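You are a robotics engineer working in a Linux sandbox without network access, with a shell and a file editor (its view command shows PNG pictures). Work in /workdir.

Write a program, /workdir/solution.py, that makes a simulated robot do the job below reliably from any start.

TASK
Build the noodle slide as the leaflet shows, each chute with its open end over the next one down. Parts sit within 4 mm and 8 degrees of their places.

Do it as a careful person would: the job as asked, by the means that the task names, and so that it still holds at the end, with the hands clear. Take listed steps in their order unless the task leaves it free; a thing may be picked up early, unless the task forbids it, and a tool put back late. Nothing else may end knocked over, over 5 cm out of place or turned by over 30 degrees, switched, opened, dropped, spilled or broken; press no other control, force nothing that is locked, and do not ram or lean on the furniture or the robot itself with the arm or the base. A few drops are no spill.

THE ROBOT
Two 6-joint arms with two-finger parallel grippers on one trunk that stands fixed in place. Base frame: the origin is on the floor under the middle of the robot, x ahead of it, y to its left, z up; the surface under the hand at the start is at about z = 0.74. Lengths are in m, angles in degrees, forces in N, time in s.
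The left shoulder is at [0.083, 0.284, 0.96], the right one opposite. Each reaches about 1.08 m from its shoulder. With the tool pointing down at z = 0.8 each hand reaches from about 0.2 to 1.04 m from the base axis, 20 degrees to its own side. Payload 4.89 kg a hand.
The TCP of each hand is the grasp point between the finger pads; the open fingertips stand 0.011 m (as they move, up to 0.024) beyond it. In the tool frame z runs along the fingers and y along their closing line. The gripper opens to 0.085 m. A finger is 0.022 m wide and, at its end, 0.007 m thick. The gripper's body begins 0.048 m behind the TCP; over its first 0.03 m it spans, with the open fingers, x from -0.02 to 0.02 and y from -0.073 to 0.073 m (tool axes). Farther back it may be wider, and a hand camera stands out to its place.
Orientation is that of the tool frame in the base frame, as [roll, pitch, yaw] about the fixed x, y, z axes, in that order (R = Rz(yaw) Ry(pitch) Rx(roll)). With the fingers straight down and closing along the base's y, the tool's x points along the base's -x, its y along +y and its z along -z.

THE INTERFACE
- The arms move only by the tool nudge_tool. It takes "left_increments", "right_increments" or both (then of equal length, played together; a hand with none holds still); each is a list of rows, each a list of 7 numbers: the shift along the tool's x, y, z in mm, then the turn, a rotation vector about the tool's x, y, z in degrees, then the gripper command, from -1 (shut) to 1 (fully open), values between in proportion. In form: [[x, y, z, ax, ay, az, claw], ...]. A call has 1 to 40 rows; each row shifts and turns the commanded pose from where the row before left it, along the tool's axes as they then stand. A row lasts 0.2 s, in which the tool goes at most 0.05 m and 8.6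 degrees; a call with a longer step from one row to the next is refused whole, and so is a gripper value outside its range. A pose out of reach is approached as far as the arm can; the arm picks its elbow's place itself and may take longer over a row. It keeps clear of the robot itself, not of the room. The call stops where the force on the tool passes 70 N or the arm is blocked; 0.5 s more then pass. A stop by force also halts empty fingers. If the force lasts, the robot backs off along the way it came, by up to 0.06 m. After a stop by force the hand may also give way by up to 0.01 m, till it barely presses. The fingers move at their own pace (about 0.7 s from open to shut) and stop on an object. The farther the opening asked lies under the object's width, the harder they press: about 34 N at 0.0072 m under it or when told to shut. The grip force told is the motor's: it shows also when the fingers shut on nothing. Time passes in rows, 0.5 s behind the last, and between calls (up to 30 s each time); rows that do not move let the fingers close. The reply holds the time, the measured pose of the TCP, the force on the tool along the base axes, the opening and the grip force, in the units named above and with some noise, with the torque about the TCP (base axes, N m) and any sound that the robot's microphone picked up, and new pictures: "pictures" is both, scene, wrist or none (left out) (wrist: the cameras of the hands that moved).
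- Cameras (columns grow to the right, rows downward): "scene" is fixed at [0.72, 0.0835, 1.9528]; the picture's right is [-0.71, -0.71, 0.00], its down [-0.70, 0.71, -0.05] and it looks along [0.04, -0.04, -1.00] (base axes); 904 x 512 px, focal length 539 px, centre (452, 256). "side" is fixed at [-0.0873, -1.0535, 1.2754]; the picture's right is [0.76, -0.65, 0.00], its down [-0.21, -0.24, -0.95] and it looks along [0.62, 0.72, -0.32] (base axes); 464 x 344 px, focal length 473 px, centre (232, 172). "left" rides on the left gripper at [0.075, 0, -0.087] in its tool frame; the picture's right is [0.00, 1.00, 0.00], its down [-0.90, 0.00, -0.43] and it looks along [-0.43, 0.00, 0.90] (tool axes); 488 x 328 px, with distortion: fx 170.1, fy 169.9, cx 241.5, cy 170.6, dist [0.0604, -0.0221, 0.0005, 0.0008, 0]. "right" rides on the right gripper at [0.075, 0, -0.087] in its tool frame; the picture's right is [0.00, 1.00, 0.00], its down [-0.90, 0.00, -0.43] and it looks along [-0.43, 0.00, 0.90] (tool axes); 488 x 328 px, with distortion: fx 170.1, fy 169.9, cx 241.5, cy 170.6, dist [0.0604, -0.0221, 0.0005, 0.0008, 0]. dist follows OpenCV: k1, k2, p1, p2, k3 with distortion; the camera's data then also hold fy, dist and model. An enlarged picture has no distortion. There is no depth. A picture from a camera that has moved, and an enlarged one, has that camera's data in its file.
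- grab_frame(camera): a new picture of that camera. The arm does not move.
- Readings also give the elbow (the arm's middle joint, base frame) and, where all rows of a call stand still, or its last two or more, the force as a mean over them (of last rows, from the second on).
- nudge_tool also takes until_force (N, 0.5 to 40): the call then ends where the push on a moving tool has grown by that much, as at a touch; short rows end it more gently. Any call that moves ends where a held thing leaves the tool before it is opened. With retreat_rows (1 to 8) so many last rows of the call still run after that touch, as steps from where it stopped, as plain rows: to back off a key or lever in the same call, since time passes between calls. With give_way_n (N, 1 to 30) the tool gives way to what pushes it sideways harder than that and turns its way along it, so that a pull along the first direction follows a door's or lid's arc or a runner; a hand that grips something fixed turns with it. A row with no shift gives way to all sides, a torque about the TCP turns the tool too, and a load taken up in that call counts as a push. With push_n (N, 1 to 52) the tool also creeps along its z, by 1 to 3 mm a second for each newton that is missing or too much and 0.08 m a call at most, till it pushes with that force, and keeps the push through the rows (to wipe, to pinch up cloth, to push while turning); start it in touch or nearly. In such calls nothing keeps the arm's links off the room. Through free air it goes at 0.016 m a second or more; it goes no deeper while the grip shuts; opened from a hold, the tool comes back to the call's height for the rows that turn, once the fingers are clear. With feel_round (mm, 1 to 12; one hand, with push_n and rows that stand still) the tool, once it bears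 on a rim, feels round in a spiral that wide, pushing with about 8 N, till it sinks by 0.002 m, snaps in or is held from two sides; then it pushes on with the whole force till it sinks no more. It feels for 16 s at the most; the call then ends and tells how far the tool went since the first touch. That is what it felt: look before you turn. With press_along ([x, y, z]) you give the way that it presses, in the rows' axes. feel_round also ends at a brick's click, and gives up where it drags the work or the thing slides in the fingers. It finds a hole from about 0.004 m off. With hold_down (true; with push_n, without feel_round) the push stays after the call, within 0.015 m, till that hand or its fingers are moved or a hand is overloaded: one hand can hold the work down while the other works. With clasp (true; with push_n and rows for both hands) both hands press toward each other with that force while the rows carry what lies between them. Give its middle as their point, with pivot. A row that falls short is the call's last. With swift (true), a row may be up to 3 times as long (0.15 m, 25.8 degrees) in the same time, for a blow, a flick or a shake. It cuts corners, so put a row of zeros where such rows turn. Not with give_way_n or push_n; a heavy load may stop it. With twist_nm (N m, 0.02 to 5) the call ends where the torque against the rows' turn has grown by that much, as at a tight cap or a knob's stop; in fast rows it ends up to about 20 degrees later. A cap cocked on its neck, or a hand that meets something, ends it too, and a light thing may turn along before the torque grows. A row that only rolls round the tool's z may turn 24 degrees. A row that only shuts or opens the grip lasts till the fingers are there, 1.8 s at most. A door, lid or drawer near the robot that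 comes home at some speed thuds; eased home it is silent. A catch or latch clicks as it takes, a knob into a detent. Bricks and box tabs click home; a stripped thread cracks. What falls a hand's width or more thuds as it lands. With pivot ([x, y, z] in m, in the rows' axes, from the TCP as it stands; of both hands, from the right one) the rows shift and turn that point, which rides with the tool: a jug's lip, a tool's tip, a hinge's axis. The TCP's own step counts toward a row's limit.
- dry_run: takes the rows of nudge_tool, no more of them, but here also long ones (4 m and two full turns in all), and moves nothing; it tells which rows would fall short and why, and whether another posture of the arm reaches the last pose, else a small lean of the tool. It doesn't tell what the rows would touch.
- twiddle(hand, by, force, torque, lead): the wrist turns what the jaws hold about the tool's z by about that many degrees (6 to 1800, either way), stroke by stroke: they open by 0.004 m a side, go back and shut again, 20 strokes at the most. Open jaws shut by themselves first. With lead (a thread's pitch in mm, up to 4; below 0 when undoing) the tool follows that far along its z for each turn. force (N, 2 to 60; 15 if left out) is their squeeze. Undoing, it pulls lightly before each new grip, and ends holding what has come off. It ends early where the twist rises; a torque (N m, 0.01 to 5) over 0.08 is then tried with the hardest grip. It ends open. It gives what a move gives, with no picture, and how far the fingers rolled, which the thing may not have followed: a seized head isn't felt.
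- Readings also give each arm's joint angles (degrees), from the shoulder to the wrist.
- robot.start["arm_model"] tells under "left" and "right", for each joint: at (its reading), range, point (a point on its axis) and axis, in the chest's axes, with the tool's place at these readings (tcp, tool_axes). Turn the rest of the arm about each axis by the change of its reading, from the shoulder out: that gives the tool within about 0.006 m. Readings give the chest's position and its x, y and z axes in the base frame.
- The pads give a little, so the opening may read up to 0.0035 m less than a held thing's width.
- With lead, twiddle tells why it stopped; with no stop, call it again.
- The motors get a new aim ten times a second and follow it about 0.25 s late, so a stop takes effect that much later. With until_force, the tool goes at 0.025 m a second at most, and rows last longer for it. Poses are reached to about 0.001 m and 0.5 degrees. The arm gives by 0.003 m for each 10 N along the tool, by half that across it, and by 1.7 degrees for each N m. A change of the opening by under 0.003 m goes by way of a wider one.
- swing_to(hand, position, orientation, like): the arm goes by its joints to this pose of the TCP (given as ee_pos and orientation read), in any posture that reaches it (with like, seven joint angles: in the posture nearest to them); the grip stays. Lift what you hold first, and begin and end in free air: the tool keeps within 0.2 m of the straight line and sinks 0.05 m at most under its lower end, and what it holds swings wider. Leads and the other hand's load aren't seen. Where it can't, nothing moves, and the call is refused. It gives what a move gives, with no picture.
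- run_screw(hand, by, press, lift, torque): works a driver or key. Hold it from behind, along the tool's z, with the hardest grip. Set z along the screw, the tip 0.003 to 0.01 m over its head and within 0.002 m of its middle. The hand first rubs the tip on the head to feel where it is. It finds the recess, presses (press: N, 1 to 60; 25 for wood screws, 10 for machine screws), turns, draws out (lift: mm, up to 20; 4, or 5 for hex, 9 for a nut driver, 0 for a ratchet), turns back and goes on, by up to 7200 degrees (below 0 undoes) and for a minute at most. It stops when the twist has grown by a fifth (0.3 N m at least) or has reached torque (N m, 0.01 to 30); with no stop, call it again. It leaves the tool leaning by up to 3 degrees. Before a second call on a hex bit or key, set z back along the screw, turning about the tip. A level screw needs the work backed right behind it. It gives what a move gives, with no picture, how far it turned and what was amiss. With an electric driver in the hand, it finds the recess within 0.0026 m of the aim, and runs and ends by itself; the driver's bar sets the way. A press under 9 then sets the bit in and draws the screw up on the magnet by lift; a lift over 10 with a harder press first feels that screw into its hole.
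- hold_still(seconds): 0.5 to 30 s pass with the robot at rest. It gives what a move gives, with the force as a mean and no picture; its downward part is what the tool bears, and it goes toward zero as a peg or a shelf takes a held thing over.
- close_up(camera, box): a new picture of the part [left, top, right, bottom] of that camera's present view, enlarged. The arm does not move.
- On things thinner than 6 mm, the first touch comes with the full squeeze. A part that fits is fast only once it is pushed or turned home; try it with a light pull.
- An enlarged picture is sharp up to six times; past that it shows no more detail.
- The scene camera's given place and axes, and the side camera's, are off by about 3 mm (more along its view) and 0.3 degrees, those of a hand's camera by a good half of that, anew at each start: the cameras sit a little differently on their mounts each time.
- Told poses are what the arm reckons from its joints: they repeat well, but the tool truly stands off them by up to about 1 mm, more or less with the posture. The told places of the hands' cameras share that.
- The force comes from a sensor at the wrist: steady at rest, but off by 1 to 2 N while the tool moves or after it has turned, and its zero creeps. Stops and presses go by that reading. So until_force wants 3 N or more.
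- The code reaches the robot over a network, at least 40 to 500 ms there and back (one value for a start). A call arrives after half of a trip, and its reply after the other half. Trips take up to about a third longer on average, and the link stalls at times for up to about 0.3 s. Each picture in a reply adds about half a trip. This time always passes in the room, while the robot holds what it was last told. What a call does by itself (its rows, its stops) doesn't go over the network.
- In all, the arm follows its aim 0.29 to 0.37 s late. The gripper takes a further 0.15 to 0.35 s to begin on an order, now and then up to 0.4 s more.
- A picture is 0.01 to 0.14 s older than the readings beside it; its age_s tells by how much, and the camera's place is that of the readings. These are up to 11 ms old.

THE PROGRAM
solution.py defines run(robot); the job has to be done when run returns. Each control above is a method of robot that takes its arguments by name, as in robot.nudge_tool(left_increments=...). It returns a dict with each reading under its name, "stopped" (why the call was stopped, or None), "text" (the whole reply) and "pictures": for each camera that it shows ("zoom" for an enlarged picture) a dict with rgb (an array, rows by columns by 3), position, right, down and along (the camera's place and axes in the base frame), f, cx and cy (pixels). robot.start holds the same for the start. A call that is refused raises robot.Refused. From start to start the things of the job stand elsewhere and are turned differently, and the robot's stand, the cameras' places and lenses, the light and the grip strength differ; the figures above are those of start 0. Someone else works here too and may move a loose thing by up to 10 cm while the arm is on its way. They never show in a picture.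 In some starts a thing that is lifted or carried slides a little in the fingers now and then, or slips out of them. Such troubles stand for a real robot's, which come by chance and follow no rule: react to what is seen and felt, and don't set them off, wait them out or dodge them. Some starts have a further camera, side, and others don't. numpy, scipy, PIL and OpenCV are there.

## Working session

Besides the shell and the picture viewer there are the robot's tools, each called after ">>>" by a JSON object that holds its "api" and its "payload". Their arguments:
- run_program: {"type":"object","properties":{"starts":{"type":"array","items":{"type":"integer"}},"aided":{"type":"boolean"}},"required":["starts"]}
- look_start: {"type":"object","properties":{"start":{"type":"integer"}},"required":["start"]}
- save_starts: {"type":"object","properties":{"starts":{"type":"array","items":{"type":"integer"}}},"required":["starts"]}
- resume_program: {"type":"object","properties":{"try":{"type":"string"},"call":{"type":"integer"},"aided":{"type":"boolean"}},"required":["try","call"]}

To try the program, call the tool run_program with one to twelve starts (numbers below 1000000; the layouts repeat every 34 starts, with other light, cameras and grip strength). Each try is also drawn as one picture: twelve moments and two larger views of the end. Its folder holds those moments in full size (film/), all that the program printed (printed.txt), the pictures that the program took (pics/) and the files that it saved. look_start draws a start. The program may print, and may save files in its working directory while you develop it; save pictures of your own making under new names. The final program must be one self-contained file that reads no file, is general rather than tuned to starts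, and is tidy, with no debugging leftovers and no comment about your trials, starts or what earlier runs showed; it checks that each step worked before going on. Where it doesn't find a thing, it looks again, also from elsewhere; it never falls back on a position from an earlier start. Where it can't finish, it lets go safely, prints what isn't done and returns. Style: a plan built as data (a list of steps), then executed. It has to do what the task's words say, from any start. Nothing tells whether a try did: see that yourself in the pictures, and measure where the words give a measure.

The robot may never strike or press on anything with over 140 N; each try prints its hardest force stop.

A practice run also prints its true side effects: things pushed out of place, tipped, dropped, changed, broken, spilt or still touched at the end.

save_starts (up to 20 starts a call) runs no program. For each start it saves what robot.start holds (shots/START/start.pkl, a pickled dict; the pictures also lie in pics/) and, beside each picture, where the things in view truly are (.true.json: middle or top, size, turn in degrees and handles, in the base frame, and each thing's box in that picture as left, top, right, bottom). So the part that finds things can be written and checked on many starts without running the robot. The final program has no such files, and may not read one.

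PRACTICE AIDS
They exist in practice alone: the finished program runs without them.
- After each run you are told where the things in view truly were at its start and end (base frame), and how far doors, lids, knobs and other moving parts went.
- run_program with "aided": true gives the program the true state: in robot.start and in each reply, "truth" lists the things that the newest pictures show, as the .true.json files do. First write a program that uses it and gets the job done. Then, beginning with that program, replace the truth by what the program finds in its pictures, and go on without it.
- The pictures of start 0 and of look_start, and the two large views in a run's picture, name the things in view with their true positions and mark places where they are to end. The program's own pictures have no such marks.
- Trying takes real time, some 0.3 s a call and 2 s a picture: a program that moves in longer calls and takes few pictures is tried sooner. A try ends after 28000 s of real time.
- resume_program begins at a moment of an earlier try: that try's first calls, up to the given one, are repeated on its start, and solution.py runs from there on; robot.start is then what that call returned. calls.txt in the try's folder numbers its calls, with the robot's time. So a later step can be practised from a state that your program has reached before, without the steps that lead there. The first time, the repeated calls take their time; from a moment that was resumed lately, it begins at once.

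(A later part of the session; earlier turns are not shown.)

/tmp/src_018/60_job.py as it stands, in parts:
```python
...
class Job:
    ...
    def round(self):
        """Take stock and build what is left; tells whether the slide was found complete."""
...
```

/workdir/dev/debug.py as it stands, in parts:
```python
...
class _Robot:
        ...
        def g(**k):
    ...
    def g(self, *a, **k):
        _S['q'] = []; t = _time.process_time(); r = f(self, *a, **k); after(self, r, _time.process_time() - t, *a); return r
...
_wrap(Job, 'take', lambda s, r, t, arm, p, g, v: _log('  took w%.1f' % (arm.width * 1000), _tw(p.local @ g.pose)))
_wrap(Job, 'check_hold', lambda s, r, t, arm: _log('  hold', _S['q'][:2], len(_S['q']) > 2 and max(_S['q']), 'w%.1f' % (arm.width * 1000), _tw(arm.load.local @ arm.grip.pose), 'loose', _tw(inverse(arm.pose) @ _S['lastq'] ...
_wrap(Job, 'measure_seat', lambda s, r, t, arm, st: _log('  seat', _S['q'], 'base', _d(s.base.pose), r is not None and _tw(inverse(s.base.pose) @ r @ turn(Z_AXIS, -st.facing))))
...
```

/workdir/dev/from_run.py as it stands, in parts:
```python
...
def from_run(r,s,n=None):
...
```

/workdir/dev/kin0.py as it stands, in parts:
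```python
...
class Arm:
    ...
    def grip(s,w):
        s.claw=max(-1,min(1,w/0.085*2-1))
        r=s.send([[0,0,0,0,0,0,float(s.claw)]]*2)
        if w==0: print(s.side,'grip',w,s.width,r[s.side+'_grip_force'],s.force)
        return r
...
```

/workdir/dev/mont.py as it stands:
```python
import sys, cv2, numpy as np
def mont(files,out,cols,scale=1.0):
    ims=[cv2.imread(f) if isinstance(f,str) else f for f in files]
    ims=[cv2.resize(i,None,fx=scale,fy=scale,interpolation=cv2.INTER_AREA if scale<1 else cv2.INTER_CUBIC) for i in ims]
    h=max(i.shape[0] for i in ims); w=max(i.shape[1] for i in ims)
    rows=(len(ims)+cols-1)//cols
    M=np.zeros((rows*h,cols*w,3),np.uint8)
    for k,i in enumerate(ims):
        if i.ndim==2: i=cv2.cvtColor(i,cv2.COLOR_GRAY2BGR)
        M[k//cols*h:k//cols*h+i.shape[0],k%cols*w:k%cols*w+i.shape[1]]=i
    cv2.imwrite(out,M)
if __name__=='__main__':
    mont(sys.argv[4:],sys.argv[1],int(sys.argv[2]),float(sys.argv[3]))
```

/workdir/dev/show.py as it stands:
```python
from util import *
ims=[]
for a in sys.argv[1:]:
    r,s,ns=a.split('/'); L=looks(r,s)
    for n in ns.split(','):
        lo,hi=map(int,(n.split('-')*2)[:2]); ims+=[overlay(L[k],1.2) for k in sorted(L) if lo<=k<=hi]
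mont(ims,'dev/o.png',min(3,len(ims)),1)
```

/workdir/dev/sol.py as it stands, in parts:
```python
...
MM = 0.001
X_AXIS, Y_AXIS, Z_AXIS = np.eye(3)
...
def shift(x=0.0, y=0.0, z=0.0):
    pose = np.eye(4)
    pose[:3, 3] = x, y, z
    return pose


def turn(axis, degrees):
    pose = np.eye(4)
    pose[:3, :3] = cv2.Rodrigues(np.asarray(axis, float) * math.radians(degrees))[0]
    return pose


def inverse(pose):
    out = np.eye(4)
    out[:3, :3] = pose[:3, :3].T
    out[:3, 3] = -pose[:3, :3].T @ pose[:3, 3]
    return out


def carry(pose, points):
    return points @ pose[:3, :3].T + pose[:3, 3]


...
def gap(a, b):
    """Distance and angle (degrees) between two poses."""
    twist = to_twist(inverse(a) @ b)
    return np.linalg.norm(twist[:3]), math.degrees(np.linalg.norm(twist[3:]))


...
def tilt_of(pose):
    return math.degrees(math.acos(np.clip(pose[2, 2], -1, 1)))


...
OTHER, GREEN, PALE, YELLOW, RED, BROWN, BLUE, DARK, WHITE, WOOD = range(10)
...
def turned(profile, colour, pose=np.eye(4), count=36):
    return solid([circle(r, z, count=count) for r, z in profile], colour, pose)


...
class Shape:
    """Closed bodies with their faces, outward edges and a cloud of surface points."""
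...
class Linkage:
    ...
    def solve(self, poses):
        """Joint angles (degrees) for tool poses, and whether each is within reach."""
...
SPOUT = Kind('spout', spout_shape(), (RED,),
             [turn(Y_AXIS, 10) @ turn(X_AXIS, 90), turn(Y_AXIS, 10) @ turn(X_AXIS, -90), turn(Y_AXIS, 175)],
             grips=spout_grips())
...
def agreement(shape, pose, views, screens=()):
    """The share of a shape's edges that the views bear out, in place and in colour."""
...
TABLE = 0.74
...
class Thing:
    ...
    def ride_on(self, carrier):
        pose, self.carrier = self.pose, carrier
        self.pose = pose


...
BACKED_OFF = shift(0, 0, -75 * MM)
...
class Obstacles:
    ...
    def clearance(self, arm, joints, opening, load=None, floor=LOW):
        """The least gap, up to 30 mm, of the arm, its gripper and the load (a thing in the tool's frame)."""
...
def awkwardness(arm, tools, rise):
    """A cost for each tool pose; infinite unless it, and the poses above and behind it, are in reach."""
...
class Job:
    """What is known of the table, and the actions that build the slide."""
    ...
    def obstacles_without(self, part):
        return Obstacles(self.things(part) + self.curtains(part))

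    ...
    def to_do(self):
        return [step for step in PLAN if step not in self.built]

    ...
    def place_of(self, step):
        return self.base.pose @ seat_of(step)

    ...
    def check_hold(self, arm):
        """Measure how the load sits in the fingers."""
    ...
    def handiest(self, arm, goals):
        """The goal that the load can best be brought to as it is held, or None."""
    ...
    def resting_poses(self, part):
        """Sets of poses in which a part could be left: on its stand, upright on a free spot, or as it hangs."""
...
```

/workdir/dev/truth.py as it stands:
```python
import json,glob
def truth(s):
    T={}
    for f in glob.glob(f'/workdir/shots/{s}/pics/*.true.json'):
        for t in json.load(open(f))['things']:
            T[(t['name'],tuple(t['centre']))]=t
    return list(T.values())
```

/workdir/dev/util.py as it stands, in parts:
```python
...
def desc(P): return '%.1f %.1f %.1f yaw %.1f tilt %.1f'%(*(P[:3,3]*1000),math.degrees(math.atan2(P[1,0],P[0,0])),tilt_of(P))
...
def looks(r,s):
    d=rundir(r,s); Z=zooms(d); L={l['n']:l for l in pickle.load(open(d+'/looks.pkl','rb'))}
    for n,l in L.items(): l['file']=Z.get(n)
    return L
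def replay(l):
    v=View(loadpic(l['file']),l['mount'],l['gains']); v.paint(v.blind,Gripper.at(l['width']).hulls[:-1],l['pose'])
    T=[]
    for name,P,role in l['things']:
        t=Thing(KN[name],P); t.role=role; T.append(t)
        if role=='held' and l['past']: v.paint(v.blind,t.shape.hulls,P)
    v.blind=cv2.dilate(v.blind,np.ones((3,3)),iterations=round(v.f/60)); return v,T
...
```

```bash
cd /workdir && sed -n '536,543p' runs/024_start26/calls.txt; cat dev/util.py dev/from_run.py; tail -8 dev/debug.py; grep -h "hold" runs/0{19,20,24}_*/log.txt | grep "w29\|w30" | cut -c12-170 | head -60
```

```text
536 1009.3 s nudge_tool
537 1011.7 s nudge_tool
538 1013.9 s nudge_tool
539 1021.4 s nudge_tool
540 1022.9 s nudge_tool
541 1024.8 s nudge_tool
542 1026.7 s nudge_tool
543 1033.7 s nudge_tool
import sys,json,glob,importlib,os
sys.path.insert(0,'/workdir/dev')
import numpy as np, cv2
from mont import mont
from truth import truth
src=''.join(open(f).read() for f in sorted(glob.glob('/workdir/src/*.py')))
open('/workdir/dev/sol.py','w').write(src)
import sol
from sol import *
def loadpic(f):
    if not f.startswith('/') and not f.startswith(('runs','shots')):
        r,n=f.split('/'); f=glob.glob(f'/workdir/runs/{int(r):03d}_*/pics/{int(n):03d}_*.png')[0][:-4]
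    p=json.load(open(f+'.json')); p['rgb']=cv2.imread(f+'.png')[...,::-1].copy(); return p
def draw(view,items,scale=2,screens=(),crop=None):
    im=cv2.resize(np.clip(view.image[...,::-1]*1.1,0,255).astype('u1'),None,fx=scale,fy=scale,interpolation=cv2.INTER_CUBIC)
    allp=[]
    for shape,pose in items:
        o=Outline(shape,pose,view,screens,most=700)
        px=view.pixels(carry(pose,o.points)); allp.append(px)
        for p in px: cv2.circle(im,tuple(np.rint((p+.5)*scale-.5).astype(int).tolist()),1 if scale>=2 else 0,(255,0,255),-1)
    if crop:
        px=np.concatenate(allp)
        if len(px):
            c=(px.min(0)+px.max(0))/2*scale; h=max((px.max(0)-px.min(0)).max()*scale/2+15,30)
            im=cv2.resize(cv2.getRectSubPix(im,(int(2*h),int(2*h)),tuple(map(float,c))),(crop,crop),interpolation=cv2.INTER_AREA)
        else: im=np.zeros((crop,crop,3),'u1')
    return im
def at(x,y,z,yaw=0): return shift(x,y,z)@turn(Z_AXIS,yaw)
def desc(P): return '%.1f %.1f %.1f yaw %.1f tilt %.1f'%(*(P[:3,3]*1000),math.degrees(math.atan2(P[1,0],P[0,0])),tilt_of(P))
MOUNT=np.eye(4); MOUNT[:3]=np.array([[0,1,0],[-.9023,0,-.4311],[-.4311,0,.9023],[.075,0,-.087]]).T
def handview(n,w=0.085,mount=np.eye(4)):
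    v=View(loadpic(n),mount); v.tool=v.told@inverse(MOUNT); v.w=w
    v.paint(v.blind,Gripper.at(w).hulls[:-1],v.tool); v.blind=cv2.dilate(v.blind,np.ones((3,3),'u1'),iterations=int(v.f*0.003/0.1))
    return v
PAL=np.array([(0,0,0),(0,160,0),(150,230,200),(0,230,255),(0,0,255),(20,50,110),(255,120,0),(70,70,70),(230,230,230),(150,120,170)],'u1')
REGION=np.array([(x,y,0.75) for x in (.62,1.0) for y in (-.55,.55)])
def scene(d,n=4):
    w=loadpic(f'{d}/pics/{n:03d}_scene'); tiles=[loadpic(f'{d}/pics/{k:03d}_zoom') for k in range(n+1,n+10)]
    v=View(stitch(w,tiles,3)); v.balance(REGION); return v
def topdown(v,img,res=1.0,x=(1.2,.57),y=(.7,-.75)):
    X,Y=np.meshgrid(np.arange(*x,-res*MM),np.arange(*y,-res*MM),indexing='ij')
    return cv2.remap(img,v.pixels(np.stack([X,Y,0*X+.75],-1)).astype('f4'),None,cv2.INTER_NEAREST)
def bgr(v): return np.clip(v.image[...,::-1]*1.1,0,255).astype('u1')
def rundir(r,s=None): return glob.glob(f'/workdir/runs/{int(r):03d}_start{"*" if s is None else s}')[0]
def zooms(d):
    calls=[int(l.split()[0]) for l in open(d+'/calls.txt') if 'close_up' in l]
    fs=sorted(glob.glob(d+'/pics/*_zoom.png'),key=lambda f:int(os.path.basename(f).split('_')[0]))
    return dict(zip(calls[::-1],[f[:-4] for f in fs][::-1]))
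import pickle
KN={k.name:k for k in KINDS+[BASE,LEAFLET]}
def looks(r,s):
    d=rundir(r,s); Z=zooms(d); L={l['n']:l for l in pickle.load(open(d+'/looks.pkl','rb'))}
    for n,l in L.items(): l['file']=Z.get(n)
    return L
def replay(l):
    v=View(loadpic(l['file']),l['mount'],l['gains']); v.paint(v.blind,Gripper.at(l['width']).hulls[:-1],l['pose'])
    T=[]
    for name,P,role in l['things']:
        t=Thing(KN[name],P); t.role=role; T.append(t)
        if role=='held' and l['past']: v.paint(v.blind,t.shape.hulls,P)
    v.blind=cv2.dilate(v.blind,np.ones((3,3)),iterations=round(v.f/60)); return v,T
def overlay(l,scale=1.3):
    v,T=replay(l); im=draw(v,[(t.shape,t.pose) for t in T if t.kind is not LEAFLET],scale,faces_of(T))
    cv2.putText(im,'%d %s %s'%(l['n'],l['by'],l['side']),(4,16),0,.55,(255,255,255),2); return im
def mosaics(r,s):
    d=rundir(r,s); fs=sorted(glob.glob(d+'/pics/*.png'),key=lambda f:int(os.path.basename(f).split('_')[0])); out=[]
    for i,f in enumerate(fs):
        if f.endswith('_scene.png') and i>0 and not os.path.basename(f).startswith('000'):
            w=loadpic(f[:-4]); tiles=[]
            for g in fs[i+1:]:
                if not g.endswith('_zoom.png'): break
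                p=json.load(open(g[:-4]+'.json'))
                if abs(p['position'][2]-w['position'][2])>1e-3: break
                tiles.append(loadpic(g[:-4]))
            if tiles:
                v=View(stitch(w,tiles,3)); v.balance(FOREGROUND); yield v
from plan_test import *
def from_run(r,s,n=None):
    L=looks(r,s); l=L[max(k for k in L if n is None or k<=n)]
    job=make(s%34,0); job.loose=[]; job.built={}; job.stands=[]
    fixed=[]
    for name,P,role in l['things']:
        t=Thing(KN[name],P); t.inspected=True
        if t.kind is BASE: job.base=t
        elif t.kind is LEAFLET: job.leaflet=t
        elif role=='fixed': fixed.append(t)
        else: job.loose.append(t)
    for t in fixed:
        st=min((x for x in job.to_do() if x.kind is t.kind),key=lambda x:gap(job.place_of(x),t.pose)[0]); job.loose.append(t); job.record(st,t)
    return job
def why2(job,part,O):
    k=part.kind; P=part.pose; print('  ',k.name,desc(P),'middle',(part.middle*1000).round(),'leaflet',desc(job.leaflet.pose))
    for arm in job.arms:
        R=collections.Counter(); c=awkwardness(arm,P@k.grip_poses,k.depth+.015)
        for i in range(len(c)):
            g=k.grips[i]; T=P@g.pose
            if -T[2,2]<math.cos(math.radians(70)): continue
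            if not np.isfinite(c[i]): R['reach']+=1; continue
            if not suits(k,g): R['self']+=1; continue
            if has_room(arm,O,k,P,g,floor_by(Thing(k,P),0)): R['OK']+=1; R['min']=min(R.get('min',99),round(c[i]+g.cost/2,1)); continue
            q=arm.linkage.solve(T)[0]; G=Gripper.at(g.opening); d=G.distances(carry(inverse(T),O.points))
            if carry(T,Gripper.at(g.width).corners)[:,2].min()<max(TABLE,min(part.corners[:,2].min(),LOW-.002))+.003: R['floor']+=1
            elif d.min()<.003: R['body%d'%(d.argmin()//2)]+=1
            elif O.clearance(arm,q,g.opening,floor=TABLE)<.003: R['link']+=1
            else: R['back']+=1
        print('     ',arm.side,dict(R))
if __name__=='__main__':
    for s in (72,74,77):
        job=from_run(18,s); print(s,'base',desc(job.base.pose))
        for p in job.loose:
            if p.kind is LONG_POST and upset(p.pose):
                why2(job,p,Obstacles([t for t in job.things(p) if not t.kind.grips or t.kind is WHEEL]))
_look = Arm.look
def _lk(self, *a, **k):
    v = _look(self, *a, **k); j = _S['job']; f = _sys._getframe(1)
    role = lambda t: 'held' if t.carrier in j.arms else 'loose' if t in j.loose else 'fixed'
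    _LOOKS.append(dict(n=_S['n'], by=f.f_code.co_name, side=self.side, width=self.width, mount=self.mount, gains=self.gains, pose=self.pose,
                       truth=_S['truth'], past=k.get('past_load'), things=[(t.kind.name, t.pose, role(t)) for t in [j.base, j.leaflet, *j.loose, *j.built.values()] if t]))
    return v
Arm.look = _lk
  hold [0.44, 0.57] 0.58 w29.6 [0.7 -0.2 1.4 | 0.3 -3.1 2.1] loose [0.8 0.4 1.2 | 1.3 -3.1 1.6] ERR [-0.5 -2.2 -1.3] y0.1 t3.3/3
  hold [0.69, 0.7] False w29.6 [-0.2 -0.1 0.0 | 0.3 0.1 -0.2] loose [-0.2 -0.0 -0.0 | 0.6 0.1 -0.1] ERR [-0.6  0.6 -0.8] y0.0 t0.6/0
  hold [0.65, 0.65] False w29.6 [-0.4 -0.1 0.2 | 0.3 0.3 0.3] loose [-1.4 0.6 0.9 | 1.3 1.7 0.2] ERR [-0.2 -0.3 -0.5] y0.5 t0.5/0
  hold [0.64, 0.69] 0.7 w29.6 [0.8 -0.5 1.5 | -1.4 -3.7 2.4] loose [0.8 -0.5 1.4 | -1.4 -3.4 2.5] ERR [ 1.2  0.2 -1. ] y0.7 t3.8/2
  hold [0.68, 0.68] False w29.6 [-0.1 0.1 -0.1 | -0.1 0.3 -0.1] loose [-0.2 0.2 -0.0 | 0.1 0.4 -0.1] ERR [ 0.4  0.7 -0.5] y0.2 t0.1/0
  hold [0.55, 0.63] 0.64 w30.0 [2.1 1.6 -3.8 | 6.4 -1.5 4.3] loose [2.0 1.3 -4.3 | 4.9 -0.6 5.5] ERR [-1.7 -1.9  0.7] y-1.1 t2.2/2
  hold [0.72, 0.71] False w30.0 [0.3 -0.3 0.6 | 0.6 0.0 -0.7] loose [0.5 -0.3 0.2 | 0.8 0.1 -0.7] ERR [-0.4 -0.5  0.2] y0.9 t1.5/1
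  hold [0.69, 0.69] False w29.6 [0.2 -0.1 0.1 | 0.5 0.2 0.9] loose [1.0 0.1 -0.5 | 0.6 -1.2 -0.2] ERR [ 0.3 -0.3  0. ] y0.3 t0.3/0
  hold [0.43, 0.59] 0.6 w30.1 [2.1 2.2 -6.0 | 5.0 0.8 7.7] loose [2.1 2.2 -6.0 | 4.7 1.0 7.1] ERR [-3.7 -4.8  2.7] y-2.3 t1.6/1
  hold [0.6, 0.71] 0.72 w29.5 [2.2 0.5 0.5 | -1.1 -4.0 2.8] loose [1.9 0.9 0.6 | -0.2 -3.7 2.6] ERR [-0.1  1.   0.2] y-1.0 t4.5/3
  hold [0.28, 0.46] 0.58 w30.0 [1.4 1.0 2.6 | 0.7 -4.0 2.4] loose [3.6 1.5 -3.8 | 1.5 -3.1 5.0] ERR [ 2.2  3.9 -0.7] y0.6 t4.2/5
  hold [0.63, 0.7] False w29.5 [2.3 -0.0 -0.7 | -0.4 -2.0 -1.6] loose [2.3 -0.0 -0.7 | -0.4 -2.0 -1.6] ERR [-0.7 -1.   0.6] y-0.3 t1.6/3
  hold [0.7, 0.71] False w29.5 [2.2 -0.1 -0.6 | -0.6 -2.2 -2.2] loose [2.0 -0.4 -0.4 | -1.5 -2.3 -2.0] ERR [-1.1 -0.2  1.1] y-0.4 t0.2/1
  hold [0.44, 0.56] 0.62 w30.0 [-0.9 2.4 -4.1 | 16.7 12.6 16.5] loose [-0.6 2.4 -4.5 | 17.5 13.2 17.0] ERR [-7.8 -6.   4.8] y-18.1 t12.3/2
  hold [0.66, 0.7] False w29.7 [-0.7 -0.0 -0.4 | 0.1 0.4 -0.5] loose [-1.8 0.2 0.1 | 0.4 2.2 -1.3] ERR [ 0.6 -0.6 -0.2] y-0.2 t0.4/0
  hold [0.46, 0.68] 0.7 w30.0 [1.4 1.3 -0.8 | 2.1 -2.1 2.3] loose [1.4 1.3 -0.8 | 2.1 -2.1 2.3] ERR [-1.4 -0.9  0.4] y-0.1 t2.1/1
  hold [0.6, 0.63] False w29.7 [-0.2 -0.2 -0.9 | 0.2 -0.1 -0.7] loose [-0.2 -0.1 -1.1 | 1.2 -0.0 2.0] ERR [0.3 0.5 0.2] y1.5 t0.6/0
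  hold [0.71, 0.73] False w29.6 [0.9 -0.1 0.4 | -0.9 -1.2 -2.7] loose [1.3 -0.7 -0.0 | -2.1 -1.8 -1.7] ERR [ 1.   0.2 -0.6] y0.6 t1.7/2
  hold [0.6, 0.58] False w30.0 [-0.2 -0.3 -0.1 | -0.1 0.3 0.0] loose [-0.2 -0.3 -0.2 | -0.1 0.4 -0.1] ERR [-0.4 -0.2 -0.5] y-0.0 t0.3/0
  hold [0.36, 0.59] 0.59 w30.0 [1.7 -0.4 -2.8 | 1.1 5.4 -0.5] loose [1.8 -0.8 -2.9 | 0.7 5.7 -0.2] ERR [-2.1  2.9 -1. ] y-0.9 t5.6/1
  hold [0.58, 0.59] False w29.6 [1.5 -0.5 -3.0 | 1.1 5.5 -0.6] loose [1.3 -0.7 -2.8 | 0.9 6.5 -0.2] ERR [-2.5  4.3 -0.5] y-0.6 t0.2/4
  hold [0.69, 0.7] False w30.0 [0.3 -0.1 -0.1 | 0.5 0.0 -0.0] loose [0.5 0.1 -0.4 | 0.9 0.1 0.1] ERR [-1.2 -0.2 -0.8] y0.0 t0.2/0
  hold [0.56, 0.6] False w29.6 [-0.3 -0.5 -1.1 | 0.4 0.3 0.5] loose [-0.2 -0.3 -1.5 | 0.9 0.6 0.5] ERR [0.  1.4 0.9] y-0.3 t0.7/0
  hold [0.71, 0.71] False w29.5 [-0.9 -0.6 1.1 | 0.4 0.4 1.1] loose [-1.1 -0.6 1.3 | 0.9 0.3 1.3] ERR [-0.7 -0.5 -0.4] y-0.4 t0.5/0
  hold [0.58, 0.56] 0.58 w30.1 [-0.1 -0.1 -1.1 | 0.1 0.3 -0.4] loose [-0.4 -0.1 -5.7 | 1.6 11.1 -1.3] ERR [ 0.2  1.2 -0.6] y-0.1 t0.7/1
  hold [0.6, 0.65] False w29.6 [-0.9 -0.7 -0.8 | -0.4 1.0 -5.9] loose [-0.9 -0.7 -0.8 | -0.4 1.0 -5.9] ERR [ 1.2 -1.1 -0.8] y0.2 t1.6/1
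  hold [0.63, 0.65] False w30.0 [0.8 0.2 -0.9 | -0.0 -0.2 0.4] loose [0.6 0.9 -0.8 | 1.2 0.2 0.6] ERR [-0.2  0.1 -0.4] y-0.5 t0.4/0
  hold [0.72, 0.63] 0.76 w29.6 [1.0 -0.6 -2.0 | 0.4 -0.5 -0.6] loose [1.8 -1.1 -1.6 | -1.3 -3.2 -1.7] ERR [-1.  -2.2  1.3] y0.1 t1.0/0
  hold [0.68, 0.72] False w29.9 [0.0 0.2 0.9 | -1.8 -1.3 -0.9] loose [0.0 0.2 0.9 | -1.8 -1.3 -0.9] ERR [ 0.9  1.  -1.9] y0.6 t2.7/0
  hold [0.58, 0.59] False w29.9 [0.6 0.2 -0.7 | -0.4 -0.2 -0.3] loose [0.8 0.2 -1.4 | -0.4 0.0 -0.3] ERR [0.1 0.4 0.2] y0.5 t0.2/0
  hold [0.69, 0.7] False w30.0 [0.1 0.2 -0.1 | -0.0 0.2 -0.2] loose [0.6 0.7 -1.1 | 0.8 -0.0 -0.7] ERR [ 1.2  0.4 -0.3] y0.1 t0.3/0
  hold [0.61, 0.62] False w30.0 [0.5 0.2 -1.0 | 0.2 -0.2 -0.4] loose [0.7 0.3 -1.4 | 0.6 -0.1 -0.4] ERR [0.2 0.  0.1] y-0.1 t0.4/0
  hold [0.68, 0.72] False w29.6 [0.3 -0.6 0.2 | 0.3 -2.0 0.7] loose [0.3 -0.6 0.2 | 0.3 -2.0 0.7] ERR [-0.3 -0.1 -1. ] y-0.6 t2.0/0
  hold [0.67, 0.69] False w30.1 [-0.7 0.4 -0.5 | -0.2 0.5 -0.1] loose [-0.8 0.5 -0.6 | -0.2 0.7 -0.0] ERR [-0.3  0.8 -0.5] y0.4 t0.4/0
  hold [0.6, 0.61] False w30.1 [-0.5 -0.1 -0.2 | 0.1 -0.2 -0.3] loose [0.2 0.3 -1.2 | 1.5 -1.0 1.8] ERR [-0.5  0.9  0.3] y0.6 t0.7/1
  hold [0.68, 0.72] False w29.9 [1.0 -0.9 -0.5 | -2.1 -1.1 -0.5] loose [1.0 -0.9 -0.5 | -2.1 -1.1 -0.5] ERR [-1.4  0.3  0.1] y0.2 t2.4/0
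  hold [0.61, 0.58] False w29.5 [-0.6 -0.5 -0.4 | 0.1 0.0 -0.1] loose [-0.7 -0.9 -0.6 | -0.3 0.3 -0.5] ERR [ 0.1 -1.  -1. ] y-1.0 t0.3/0
  hold [0.52, 0.53] 0.55 w29.5 [-0.5 -0.1 -0.9 | -0.0 0.5 -0.2] loose [-0.0 -0.2 -3.7 | -0.2 5.1 1.4] ERR [-1.  0.  1.] y-4.4 t0.5/1
  hold [0.68, 0.7] False w30.0 [-1.1 0.2 1.0 | 0.6 0.4 0.2] loose [-0.6 -0.1 1.1 | -1.0 -1.6 -0.5] ERR [-0.6  0.6 -0.2] y-0.3 t0.3/0
  hold [0.52, 0.59] 0.59 w30.0 [0.1 -0.8 -3.3 | 0.3 10.9 -0.9] loose [0.1 -0.8 -3.3 | 0.3 10.9 -0.9] ERR [-3.4  3.  -1.8] y0.3 t11.1/0
  hold [0.55, 0.57] False w30.0 [0.2 -0.7 -3.4 | -0.0 11.0 1.1] loose [0.1 -0.4 -3.1 | -0.3 11.3 2.2] ERR [-2.6  3.3 -3.6] y0.2 t2.3/11
  hold [0.59, 0.57] False w30.0 [0.2 -0.9 -3.4 | 0.2 11.0 -0.7] loose [0.2 -0.9 -3.3 | 0.7 12.4 -0.5] ERR [-3.   2.6 -3.3] y0.6 t1.3/11
  hold [0.66, 0.65] False w29.9 [-0.6 -0.2 0.5 | 0.2 0.0 -0.0] loose [-0.8 -0.1 0.7 | 0.4 0.2 -0.1] ERR [ 0.2 -0.9 -1. ] y-0.4 t0.5/0
  hold [0.52, 0.56] False w29.9 [0.5 -0.6 -1.3 | -1.0 -0.7 0.1] loose [0.5 -0.6 -1.3 | -1.0 -0.7 0.1] ERR [ 0.3 -0.   0.8] y0.3 t1.1/0
  hold [0.66, 0.65] False w30.0 [0.3 0.1 -0.3 | -0.1 0.4 0.0] loose [0.3 0.2 -0.4 | 0.1 0.5 -0.0] ERR [-0.2  0.4 -0.2] y0.0 t0.3/0
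```

```bash
cd /workdir && python3 dev/show.py 024/26/491,469,486 024/25/465 020/108/445 024/31/570
```

```text
(no output)
```

View /workdir/dev/o.png

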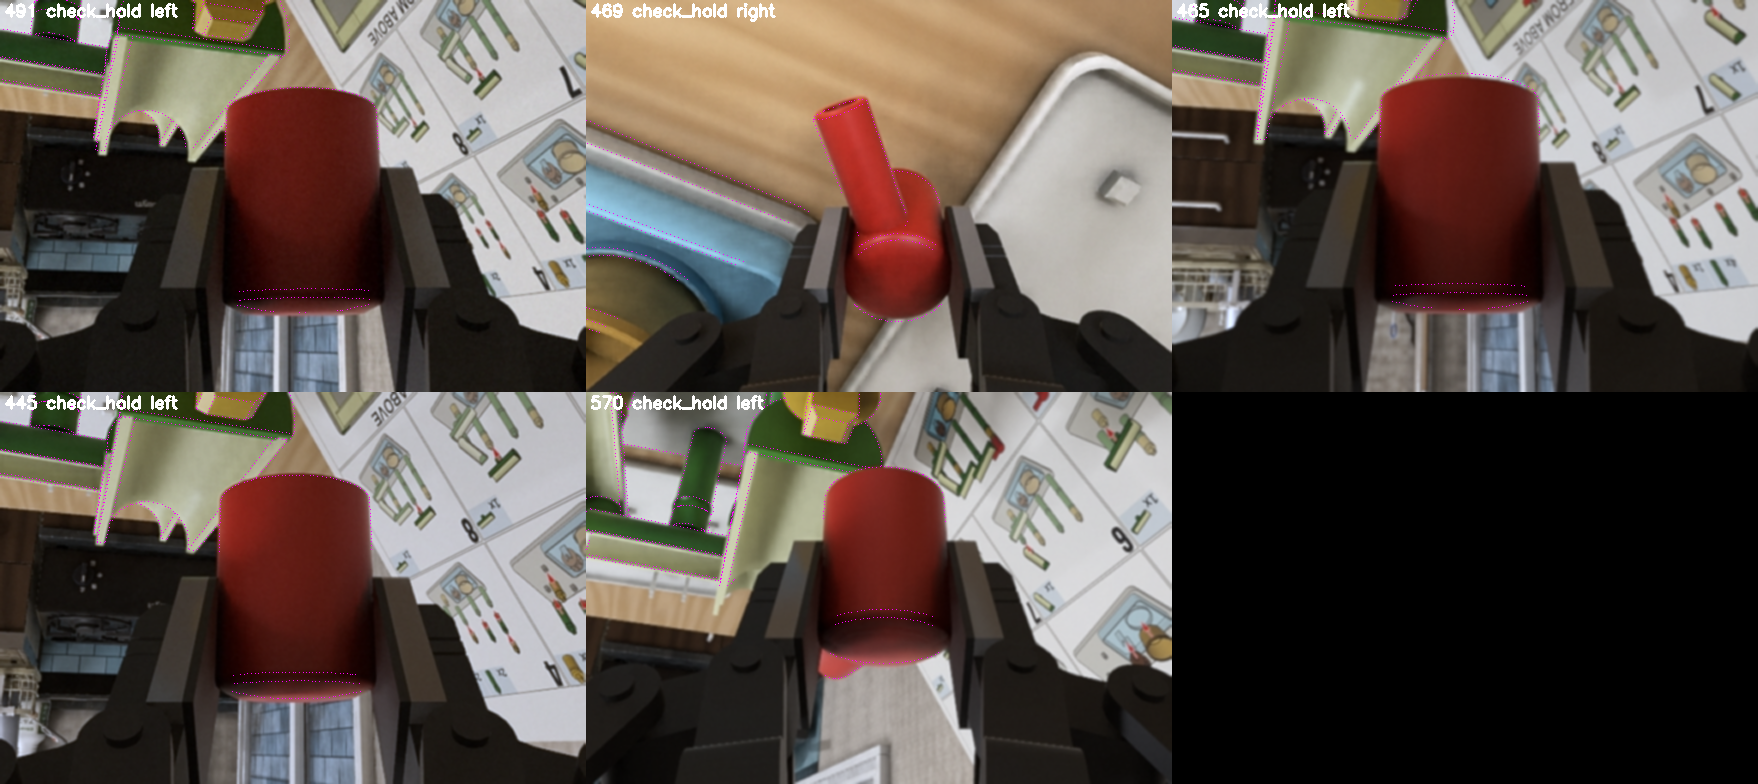

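```bash
cd /workdir && cat > dev/t.py <<'E'
from util import *
import types,time
cases=[]
for d in sorted(glob.glob('/workdir/runs/0[12]*_start*')):
    r,s=int(d.split('/')[-1][:3]),int(d.split('start')[-1])
    if r<15 or r in(17,18) or not os.path.exists(d+'/looks.pkl'): continue
    for n,l in looks(r,s).items():
        if l['by']=='check_hold' and l['file'] and any(t[0]=='spout' and t[2]=='held' for t in l['things']):
            tr=[t for t in l['truth'] if t['name']=='spout']
            if tr: cases.append((r,s,n,l,tr[0]))
print(len(cases))
noz=turned([(7, 13), (7, 47)], RED, shift(0, 0, 29.5) @ turn(Y_AXIS, 97), 24)
models={'old':SPOUT.shape,
 'smooth':Shape(turned([(15,0),(15,34.6),(14.8,35.3),(14.3,35.9),(13.5,36.4),(7.5,37.6),(1,38)],RED),noz),
 'smooth2':Shape(turned([(15,0),(15,35),(14.8,35.7),(14.3,36.3),(13.5,36.7),(7.5,37.7),(1,38)],RED),noz)}
res={m:[] for m in models}
for r,s,n,l,tr in cases:
    v,T=replay(l); part=[t for t in T if t.role=='held'][0]; P=part.pose; line='%d/%d/%d sl%2d tr t%d'%(r,s,n,180-tilt_of(l['pose']@inverse(P)@P) ,tr['tilt'])
    for m,sh in models.items():
        part.shape=sh; part.pose=P
        arm=types.SimpleNamespace(load=part,pose=l['pose'],look=lambda *a:v)
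        try: Job.check_hold(None,arm)
        except Setback: line+=' | lost'; continue
        Q=part.pose; e=np.linalg.norm(carry(Q,SPOUT.shape.middle)-tr['centre'])*1000; dy=(math.degrees(math.atan2(Q[1,0],Q[0,0]))-tr['yaw']+180)%360-180
        line+=' | q%.2f e%4.1f y%5.1f t%4.1f'%(agreement(sh,Q,[v]),e,dy,tilt_of(Q)); res[m].append((e,abs(dy),abs(tilt_of(Q)-tr['tilt'])))
    if max(max(res[m][-1]) for m in models)>2.5: print(line)
for m in models: print(m,np.mean(res[m],0).round(2),(np.array(res[m])>3).sum(0))
E
cd dev && python3 t.py
```

```text
82
15/10/443 sl30 tr t0 | q0.65 e 2.0 y -0.3 t 0.8 | q0.79 e 6.5 y  2.7 t 1.1 | q0.77 e 1.9 y  1.7 t 2.1
15/18/470 sl45 tr t0 | q0.74 e 2.8 y -1.4 t 0.2 | q0.82 e 2.5 y -1.1 t 0.4 | q0.81 e 0.5 y -0.7 t 0.5
15/34/443 sl31 tr t1 | q0.67 e 2.7 y -5.6 t 0.3 | q0.83 e 2.6 y -5.3 t 0.1 | q0.85 e 1.6 y -4.7 t 2.0
15/34/453 sl32 tr t1 | q0.68 e 2.0 y -5.6 t 0.5 | q0.82 e 2.1 y -5.5 t 0.6 | q0.82 e 1.8 y -5.5 t 0.5
15/34/490 sl29 tr t1 | q0.64 e 0.4 y -0.2 t 0.4 | q0.85 e 1.6 y -2.9 t 2.9 | q0.80 e 0.4 y -0.3 t 0.3
15/6/433 sl30 tr t0 | q0.64 e 1.2 y -0.7 t 0.2 | q0.85 e 2.4 y -3.1 t 3.6 | q0.85 e 2.1 y -3.3 t 4.3
16/40/437 sl29 tr t0 | q0.63 e 1.1 y  0.2 t 0.9 | q0.85 e 2.0 y -2.7 t 3.6 | q0.81 e 1.0 y  0.3 t 0.9
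19/103/422 sl15 tr t3 | q0.58 e 2.6 y  0.1 t 3.3 | q0.70 e 2.0 y  0.4 t 3.5 | q0.69 e 2.7 y  0.5 t 3.5
19/105/490 sl 0 tr t2 | q0.70 e 1.6 y  0.7 t 3.8 | q0.82 e 1.1 y  0.9 t 3.1 | q0.82 e 2.2 y  1.4 t 5.6
19/80/415 sl45 tr t2 | q0.64 e 2.6 y -1.1 t 2.2 | q0.78 e 1.7 y -0.6 t 2.0 | q0.85 e 2.4 y  0.9 t 0.7
19/82/434 sl45 tr t1 | q0.60 e 6.6 y -2.3 t 1.6 | q0.82 e 1.5 y  0.2 t 0.1 | q0.86 e 1.2 y  0.1 t 0.1
19/82/462 sl16 tr t1 | q0.66 e 2.9 y  1.2 t 2.4 | q0.73 e 8.2 y  2.4 t 6.6 | q0.75 e 8.8 y  2.3 t 6.5
19/83/475 sl44 tr t5 | q0.58 e 4.5 y  0.6 t 4.2 | q0.70 e 4.8 y  1.0 t 4.4 | q0.72 e 3.8 y  0.4 t 4.3
19/85/468 sl45 tr t2 | q0.62 e10.9 y-18.1 t12.3 | q0.79 e 2.7 y -0.3 t 2.3 | q0.83 e 2.2 y  1.1 t 1.5
19/86/474 sl29 tr t0 | q0.60 e 0.7 y  1.5 t 0.6 | q0.84 e 2.1 y -4.4 t 4.7 | q0.85 e 1.0 y -2.7 t 2.9
20/102/432 sl45 tr t1 | q0.59 e 3.7 y -0.9 t 5.6 | q0.82 e 0.8 y -0.0 t 0.7 | q0.87 e 1.0 y -0.1 t 0.7
20/102/442 sl50 tr t4 | q0.58 e 5.0 y -0.6 t 0.2 | q0.85 e 2.3 y -0.6 t 4.0 | q0.88 e 1.7 y -1.0 t 2.9
20/111/454 sl44 tr t0 | q0.76 e 2.7 y  0.1 t 1.0 | q0.76 e 1.2 y  0.4 t 0.8 | q0.77 e 1.2 y  0.4 t 0.8
20/114/441 sl 0 tr t0 | q0.72 e 2.4 y  0.6 t 2.7 | q0.83 e 2.4 y  0.8 t 2.6 | q0.79 e 1.8 y  0.1 t 0.5
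20/117/451 sl 0 tr t0 | q0.72 e 1.1 y -0.6 t 2.0 | q0.81 e 1.5 y -0.6 t 3.0 | q0.81 e 1.6 y -0.6 t 2.3
20/117/472 sl30 tr t1 | q0.71 e 4.7 y  4.5 t 4.9 | q0.68 e 1.6 y -0.8 t 0.2 | q0.72 e 8.3 y  4.0 t 5.3
20/117/482 sl25 tr t3 | q0.71 e 4.0 y  3.9 t 0.2 | q0.71 e 5.1 y  3.9 t 1.2 | q0.67 e 4.2 y  3.7 t 0.3
20/117/492 sl25 tr t3 | q0.69 e 4.9 y  4.4 t 0.2 | q0.73 e 6.0 y  4.3 t 1.1 | q0.69 e 5.0 y  4.3 t 0.2
24/25/465 sl45 tr t1 | q0.52 e 1.4 y -4.4 t 0.5 | q0.76 e 1.3 y -4.5 t 0.3 | q0.85 e 1.3 y -4.6 t 0.3
24/26/491 sl44 tr t0 | q0.59 e 4.8 y  0.3 t11.1 | q0.83 e 2.2 y  0.3 t 0.9 | q0.84 e 2.4 y  0.1 t 0.4
24/26/501 sl56 tr t11 | q0.55 e 5.6 y  0.2 t 2.3 | q0.85 e 1.6 y -0.0 t12.6 | q0.88 e 1.5 y -0.1 t11.6
24/26/511 sl55 tr t11 | q0.59 e 5.2 y  0.6 t 1.3 | q0.84 e 1.9 y -0.6 t12.4 | q0.87 e 1.8 y -0.5 t12.2
old [1.84 1.07 1.3 ] [11  7  7]
smooth [1.62 0.93 0.89] [5 7 5]
smooth2 [1.54 0.88 0.87] [5 7 4]
```

```bash
cd /workdir && cat > dev/t3.py <<'E'
from from_run import *
def held(r,s,n,side):
    L=looks(r,s); l=L[max(k for k in L if k<=n)]; job=from_run(r,s,n); arm=job.arms[side]
    P=[t for t in l['things'] if t[2]=='held'][0]; part=min((p for p in job.loose if p.kind.name==P[0]),key=lambda p:gap(p.pose,P[1])[0])
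    arm.pose=l['pose']; arm.width=l['width']; arm.opening=0; part.ride_on(arm); arm.load=part
    arm.grip=min(part.kind.grips,key=lambda g:np.abs((part.local@g.pose-np.eye(4))[:3]*(1,1,1,20)).sum())
    return job,arm,part
def diag(job,arm,goals):
    part=arm.load; tools=goals@inverse(part.local); O=job.obstacles_without(part)
    for T in tools:
        q,ok=arm.linkage.solve(T); out=[q.round(1),bool(ok),'slant %.0f'%(180-tilt_of(T)),awkwardness(arm,T[None],part.kind.depth+.015).round(1)]
        for o in (shift(0,0,part.kind.depth+.015)@T,T@BACKED_OFF): out.append(arm.linkage.solve(o)[0].round(1))
        out.append([round(1000*float(O.clearance(arm,arm.linkage.solve(T@shift(z=-b*MM))[0],arm.grip.opening,None,TABLE)),1) for b in (0,25,50,75)]); print('   ',*out)
if __name__=='__main__':
    job,arm,part=held(24,26,511,0); print(desc(part.pose),arm.grip.width,arm.grip.cost,arm.grip.opening)
    for k,poses in enumerate(job.resting_poses(part)):
        if len(poses):
            h=job.handiest(arm,poses); print(k,len(poses),h is not None and desc(h))
            if k<2: diag(job,arm,poses[:12])
            if h is not None or k>5: break
    for r,s,n in ((24,23,401),(24,26,417)):
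        job,arm,part=held(r,s,n,1); st=job.to_do()[0]; print(s,st.site,arm.grip.cost)
        diag(job,arm,job.place_of(st)[None]); part.local=inverse(arm.grip.pose); diag(job,arm,job.place_of(st)[None])
E
cd dev && python3 t3.py; sed -n '/SETBACK the chute cannot/,/BUILT 6/p' ../runs/024_start23/log.txt | cut -c1-170 | tail -32
```

```text
965.4 29.1 963.5 yaw -90.3 tilt 0.3 0.03 0 0.043
0 1 False
    [ 39.   89.7   0.   55.7 137.6 133.4] False slant 56 [inf] [ 39.   87.8   0.   53.9 137.6 133.4] [ 42.4  86.7   0.   49.8 135.6 137.4] [-2.3, 11.3, 24.4, 30.0]
1 10 False
    [ 38.6  60.2  86.  185.4 133.8  41.4] True slant 56 [2.6] [ 38.6  57.2  87.  183.3 133.8  41.4] [ 43.2  53.1  92.5 180.9 136.6  46.7] [-2.2, 11.8, 25.7, 30.0]
    [ 41.5  62.6  66.6 129.9 146.   90.3] True slant 56 [2.6] [ 41.5  60.2  67.  127.9 146.   90.3] [ 46.   59.5  63.7 117.2 145.7  98.3] [-2.2, 11.8, 25.7, 30.0]
    [ 39.8  81.5  17.   63.8 137.1 134.4] True slant 56 [inf] [ 39.8  79.8  16.4  61.6 137.1 134.4] [ 43.2  86.5   0.   49.  135.1 138.4] [-2.2, 11.6, 24.9, 30.0]
    [ 35.3  88.4   0.   38.5 119.6 158.4] False slant 56 [inf] [ 35.3  86.7   0.   36.8 119.6 158.4] [ 37.4  86.    0.   35.3 118.  160. ] [-4.7, 7.2, 18.6, 29.4]
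    [ 29.3  88.2   0.   32.9 100.5 173.9] False slant 56 [inf] [ 29.3  86.5   0.   31.2 100.5 173.9] [ 30.   85.9   0.   30.5  99.9 174.3] [-6.5, 4.7, 15.4, 25.6]
    [  22.6   88.1    0.    32.6   81.1 -172.9] False slant 56 [inf] [  22.6   86.5    0.    31.    81.1 -172.9] [  22.    85.8    0.    30.3   81.7 -173.3] [-6.3, -2.9, -1.8, 5.5]
    [  16.2   88.3    0.    37.6   62.1 -158.1] False slant 56 [inf] [  16.2   86.6    0.    35.8   62.1 -158.1] [  14.2   85.8    0.    34.4   63.7 -159.5] [-14.0, -12.4, -10.7, -1.4]
    [  11.    69.7   41.    73.5   44.7 -135.9] True slant 56 [3.1] [  11.    67.8   40.7   71.3   44.7 -135.9] [   7.5   73.4   26.4   59.9   46.9 -139.7] [-11.3, -9.0, -1.7, 3.9]
    [ 18.2  56.8 101.9 212.3  70.5 -12.8] True slant 56 [2.6] [ 18.2  53.3 103.1 209.9  70.5 -12.8] [ 15.3  48.  114.4 215.4  68.2 -14.6] [-2.2, 11.8, 25.7, 30.0]
    [ 29.9  57.9  98.3 210.9 104.8  11.3] True slant 56 [2.6] [ 29.9  54.6  99.4 208.6 104.8  11.3] [ 32.   49.6 109.4 213.4 106.5  12.6] [-2.2, 11.8, 25.7, 30.0]
2 12 False
3 12 False
4 12 False
5 12 False
6 6 False
23 fourth peg 1.3786982248520712
    [  7.8  75.9  16.3 107.   62.3 -76.2] True slant 31 [4.3] [  7.8  75.8  12.4 103.1  62.3 -76.2] [  5.5  66.5  25.5 105.8  61.7 -78.7] [17.9, 25.3, 30.0, 30.0]
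    [  7.8  75.9  15.9 106.6  62.5 -76.1] True slant 31 [inf] [  7.8  76.   11.9 102.6  62.5 -76.1] [  5.5  66.7  25.  105.3  61.9 -78.5] [17.5, 26.5, 30.0, 30.0]
26 second peg 5.0
    [-0.3 69.5 20.1 89.4 45.2 89.7] True slant 45 [5.] [-0.3 70.1 15.  84.9 45.2 89.7] [-3.7 68.8 12.9 78.1 45.3 84.9] [11.0, 24.5, 30.0, 30.0]
    [-0.4 69.7 19.9 89.  45.  89.2] True slant 45 [5.3] [-0.4 70.3 14.8 84.5 45.  89.2] [-3.8 69.2 12.2 77.5 45.1 84.4] [11.0, 24.3, 30.0, 30.0]
 372   696 SETBACK the chute cannot be put in place as it is held [] (1046.1 -292.9 740.2 y177.2 t0.0)
 378   713 put away
 387   719 audit [0.85, 0.63, 0.64, 0.56, 0.7, 0.7, 0.51] 12
 387   719 survey 3s base (850.3 -38.0 740.0 y-4.8 t0.0) leaflet (1091.4 -7.4 745.3 y3.1 t1.3) missing [] built 12 odd []
 387   719   choose 0.1s ('right', 'chute', '(1005.7 -474.8 740.5 y179.5 t0.2)', 'w40 c1.4 slant 31', False)
 389   731   inspect 1 [0.81, 0.81] (1006.4 -474.5 740.3 y-179.4 t0.2) ERR [-0.3  0.5 -0.4] y0.6 t0.2/0
 389   731   choose 0.0s ('right', 'chute', '(1006.4 -474.5 740.3 y-179.4 t0.2)', 'w40 c1.4 slant 31', False)
 397   745   took w39.9 [0.5 0.0 -0.9 | -0.1 0.3 0.2]
 400   751   seat [0.62, 0.62, 0.8] base (850.1 -38.3 740.0 y-4.7 t0.0) [125.0 32.8 86.0 | 0.0 0.0 0.3]
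 401   751   hold [0.78, 0.78] False w39.9 [0.2 -0.3 -0.5 | 0.2 0.7 -0.4] loose [0.1 -0.2 -0.2 | 0.6 0.6 -0.7] ERR [-0.7 -0.5  0.7] y0.2 t0.3/0
 401   751 SETBACK the chute cannot be put in place as it is held [0.78, 0.78] (964.3 -8.6 893.2 y-94.7 t0.7)
 407   771 put away
 417   782 audit [0.85, 0.63, 0.63, 0.57, 0.69, 0.7, 0.52] 12
 417   782 survey 3s base (850.3 -38.0 740.0 y-4.8 t0.0) leaflet (1091.4 -7.4 745.3 y3.1 t1.3) missing [] built 12 odd []
 417   782   choose 0.1s ('right', 'chute', '(678.7 -353.8 742.8 y92.1 t0.0)', 'w40 c2.3 slant 33', False)
 419   794   inspect 1 [0.65, 0.66] (677.3 -352.8 740.8 y91.8 t0.3) ERR [-0.5  0.8  0.1] y-0.2 t0.3/0
 419   794   choose 0.0s ('right', 'chute', '(677.3 -352.8 740.8 y91.8 t0.3)', 'w40 c2.3 slant 33', False)
 427   809   took w40.5 [-1.1 0.0 -0.2 | -0.1 -0.1 -0.3]
 430   818   seat [0.71, 0.71, 0.81] base (850.6 -38.1 740.0 y-4.7 t0.0) [125.0 32.5 86.0 | 0.0 0.0 0.2]
 431   818   hold [0.68, 0.68] False w40.5 [-0.0 -0.3 0.9 | 0.0 0.3 -0.7] loose [0.0 -0.2 1.1 | 0.6 0.3 -0.9] ERR [-1.  -0.5  0.1] y0.4 t0.3/1
 436   828   lower short 0.3 off [0.4 0.3 0.3 | 0.0 -0.1 -0.2] F [0.6, -0.1, 2.0]
 440   834 BUILT 6 chute fourth peg [0.71] [-0.1 -0.1 0.1 | 0.7 0.4 0.2] ERR [ 0.1  0.3 -0.7] y0.3 t0.0/0
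```

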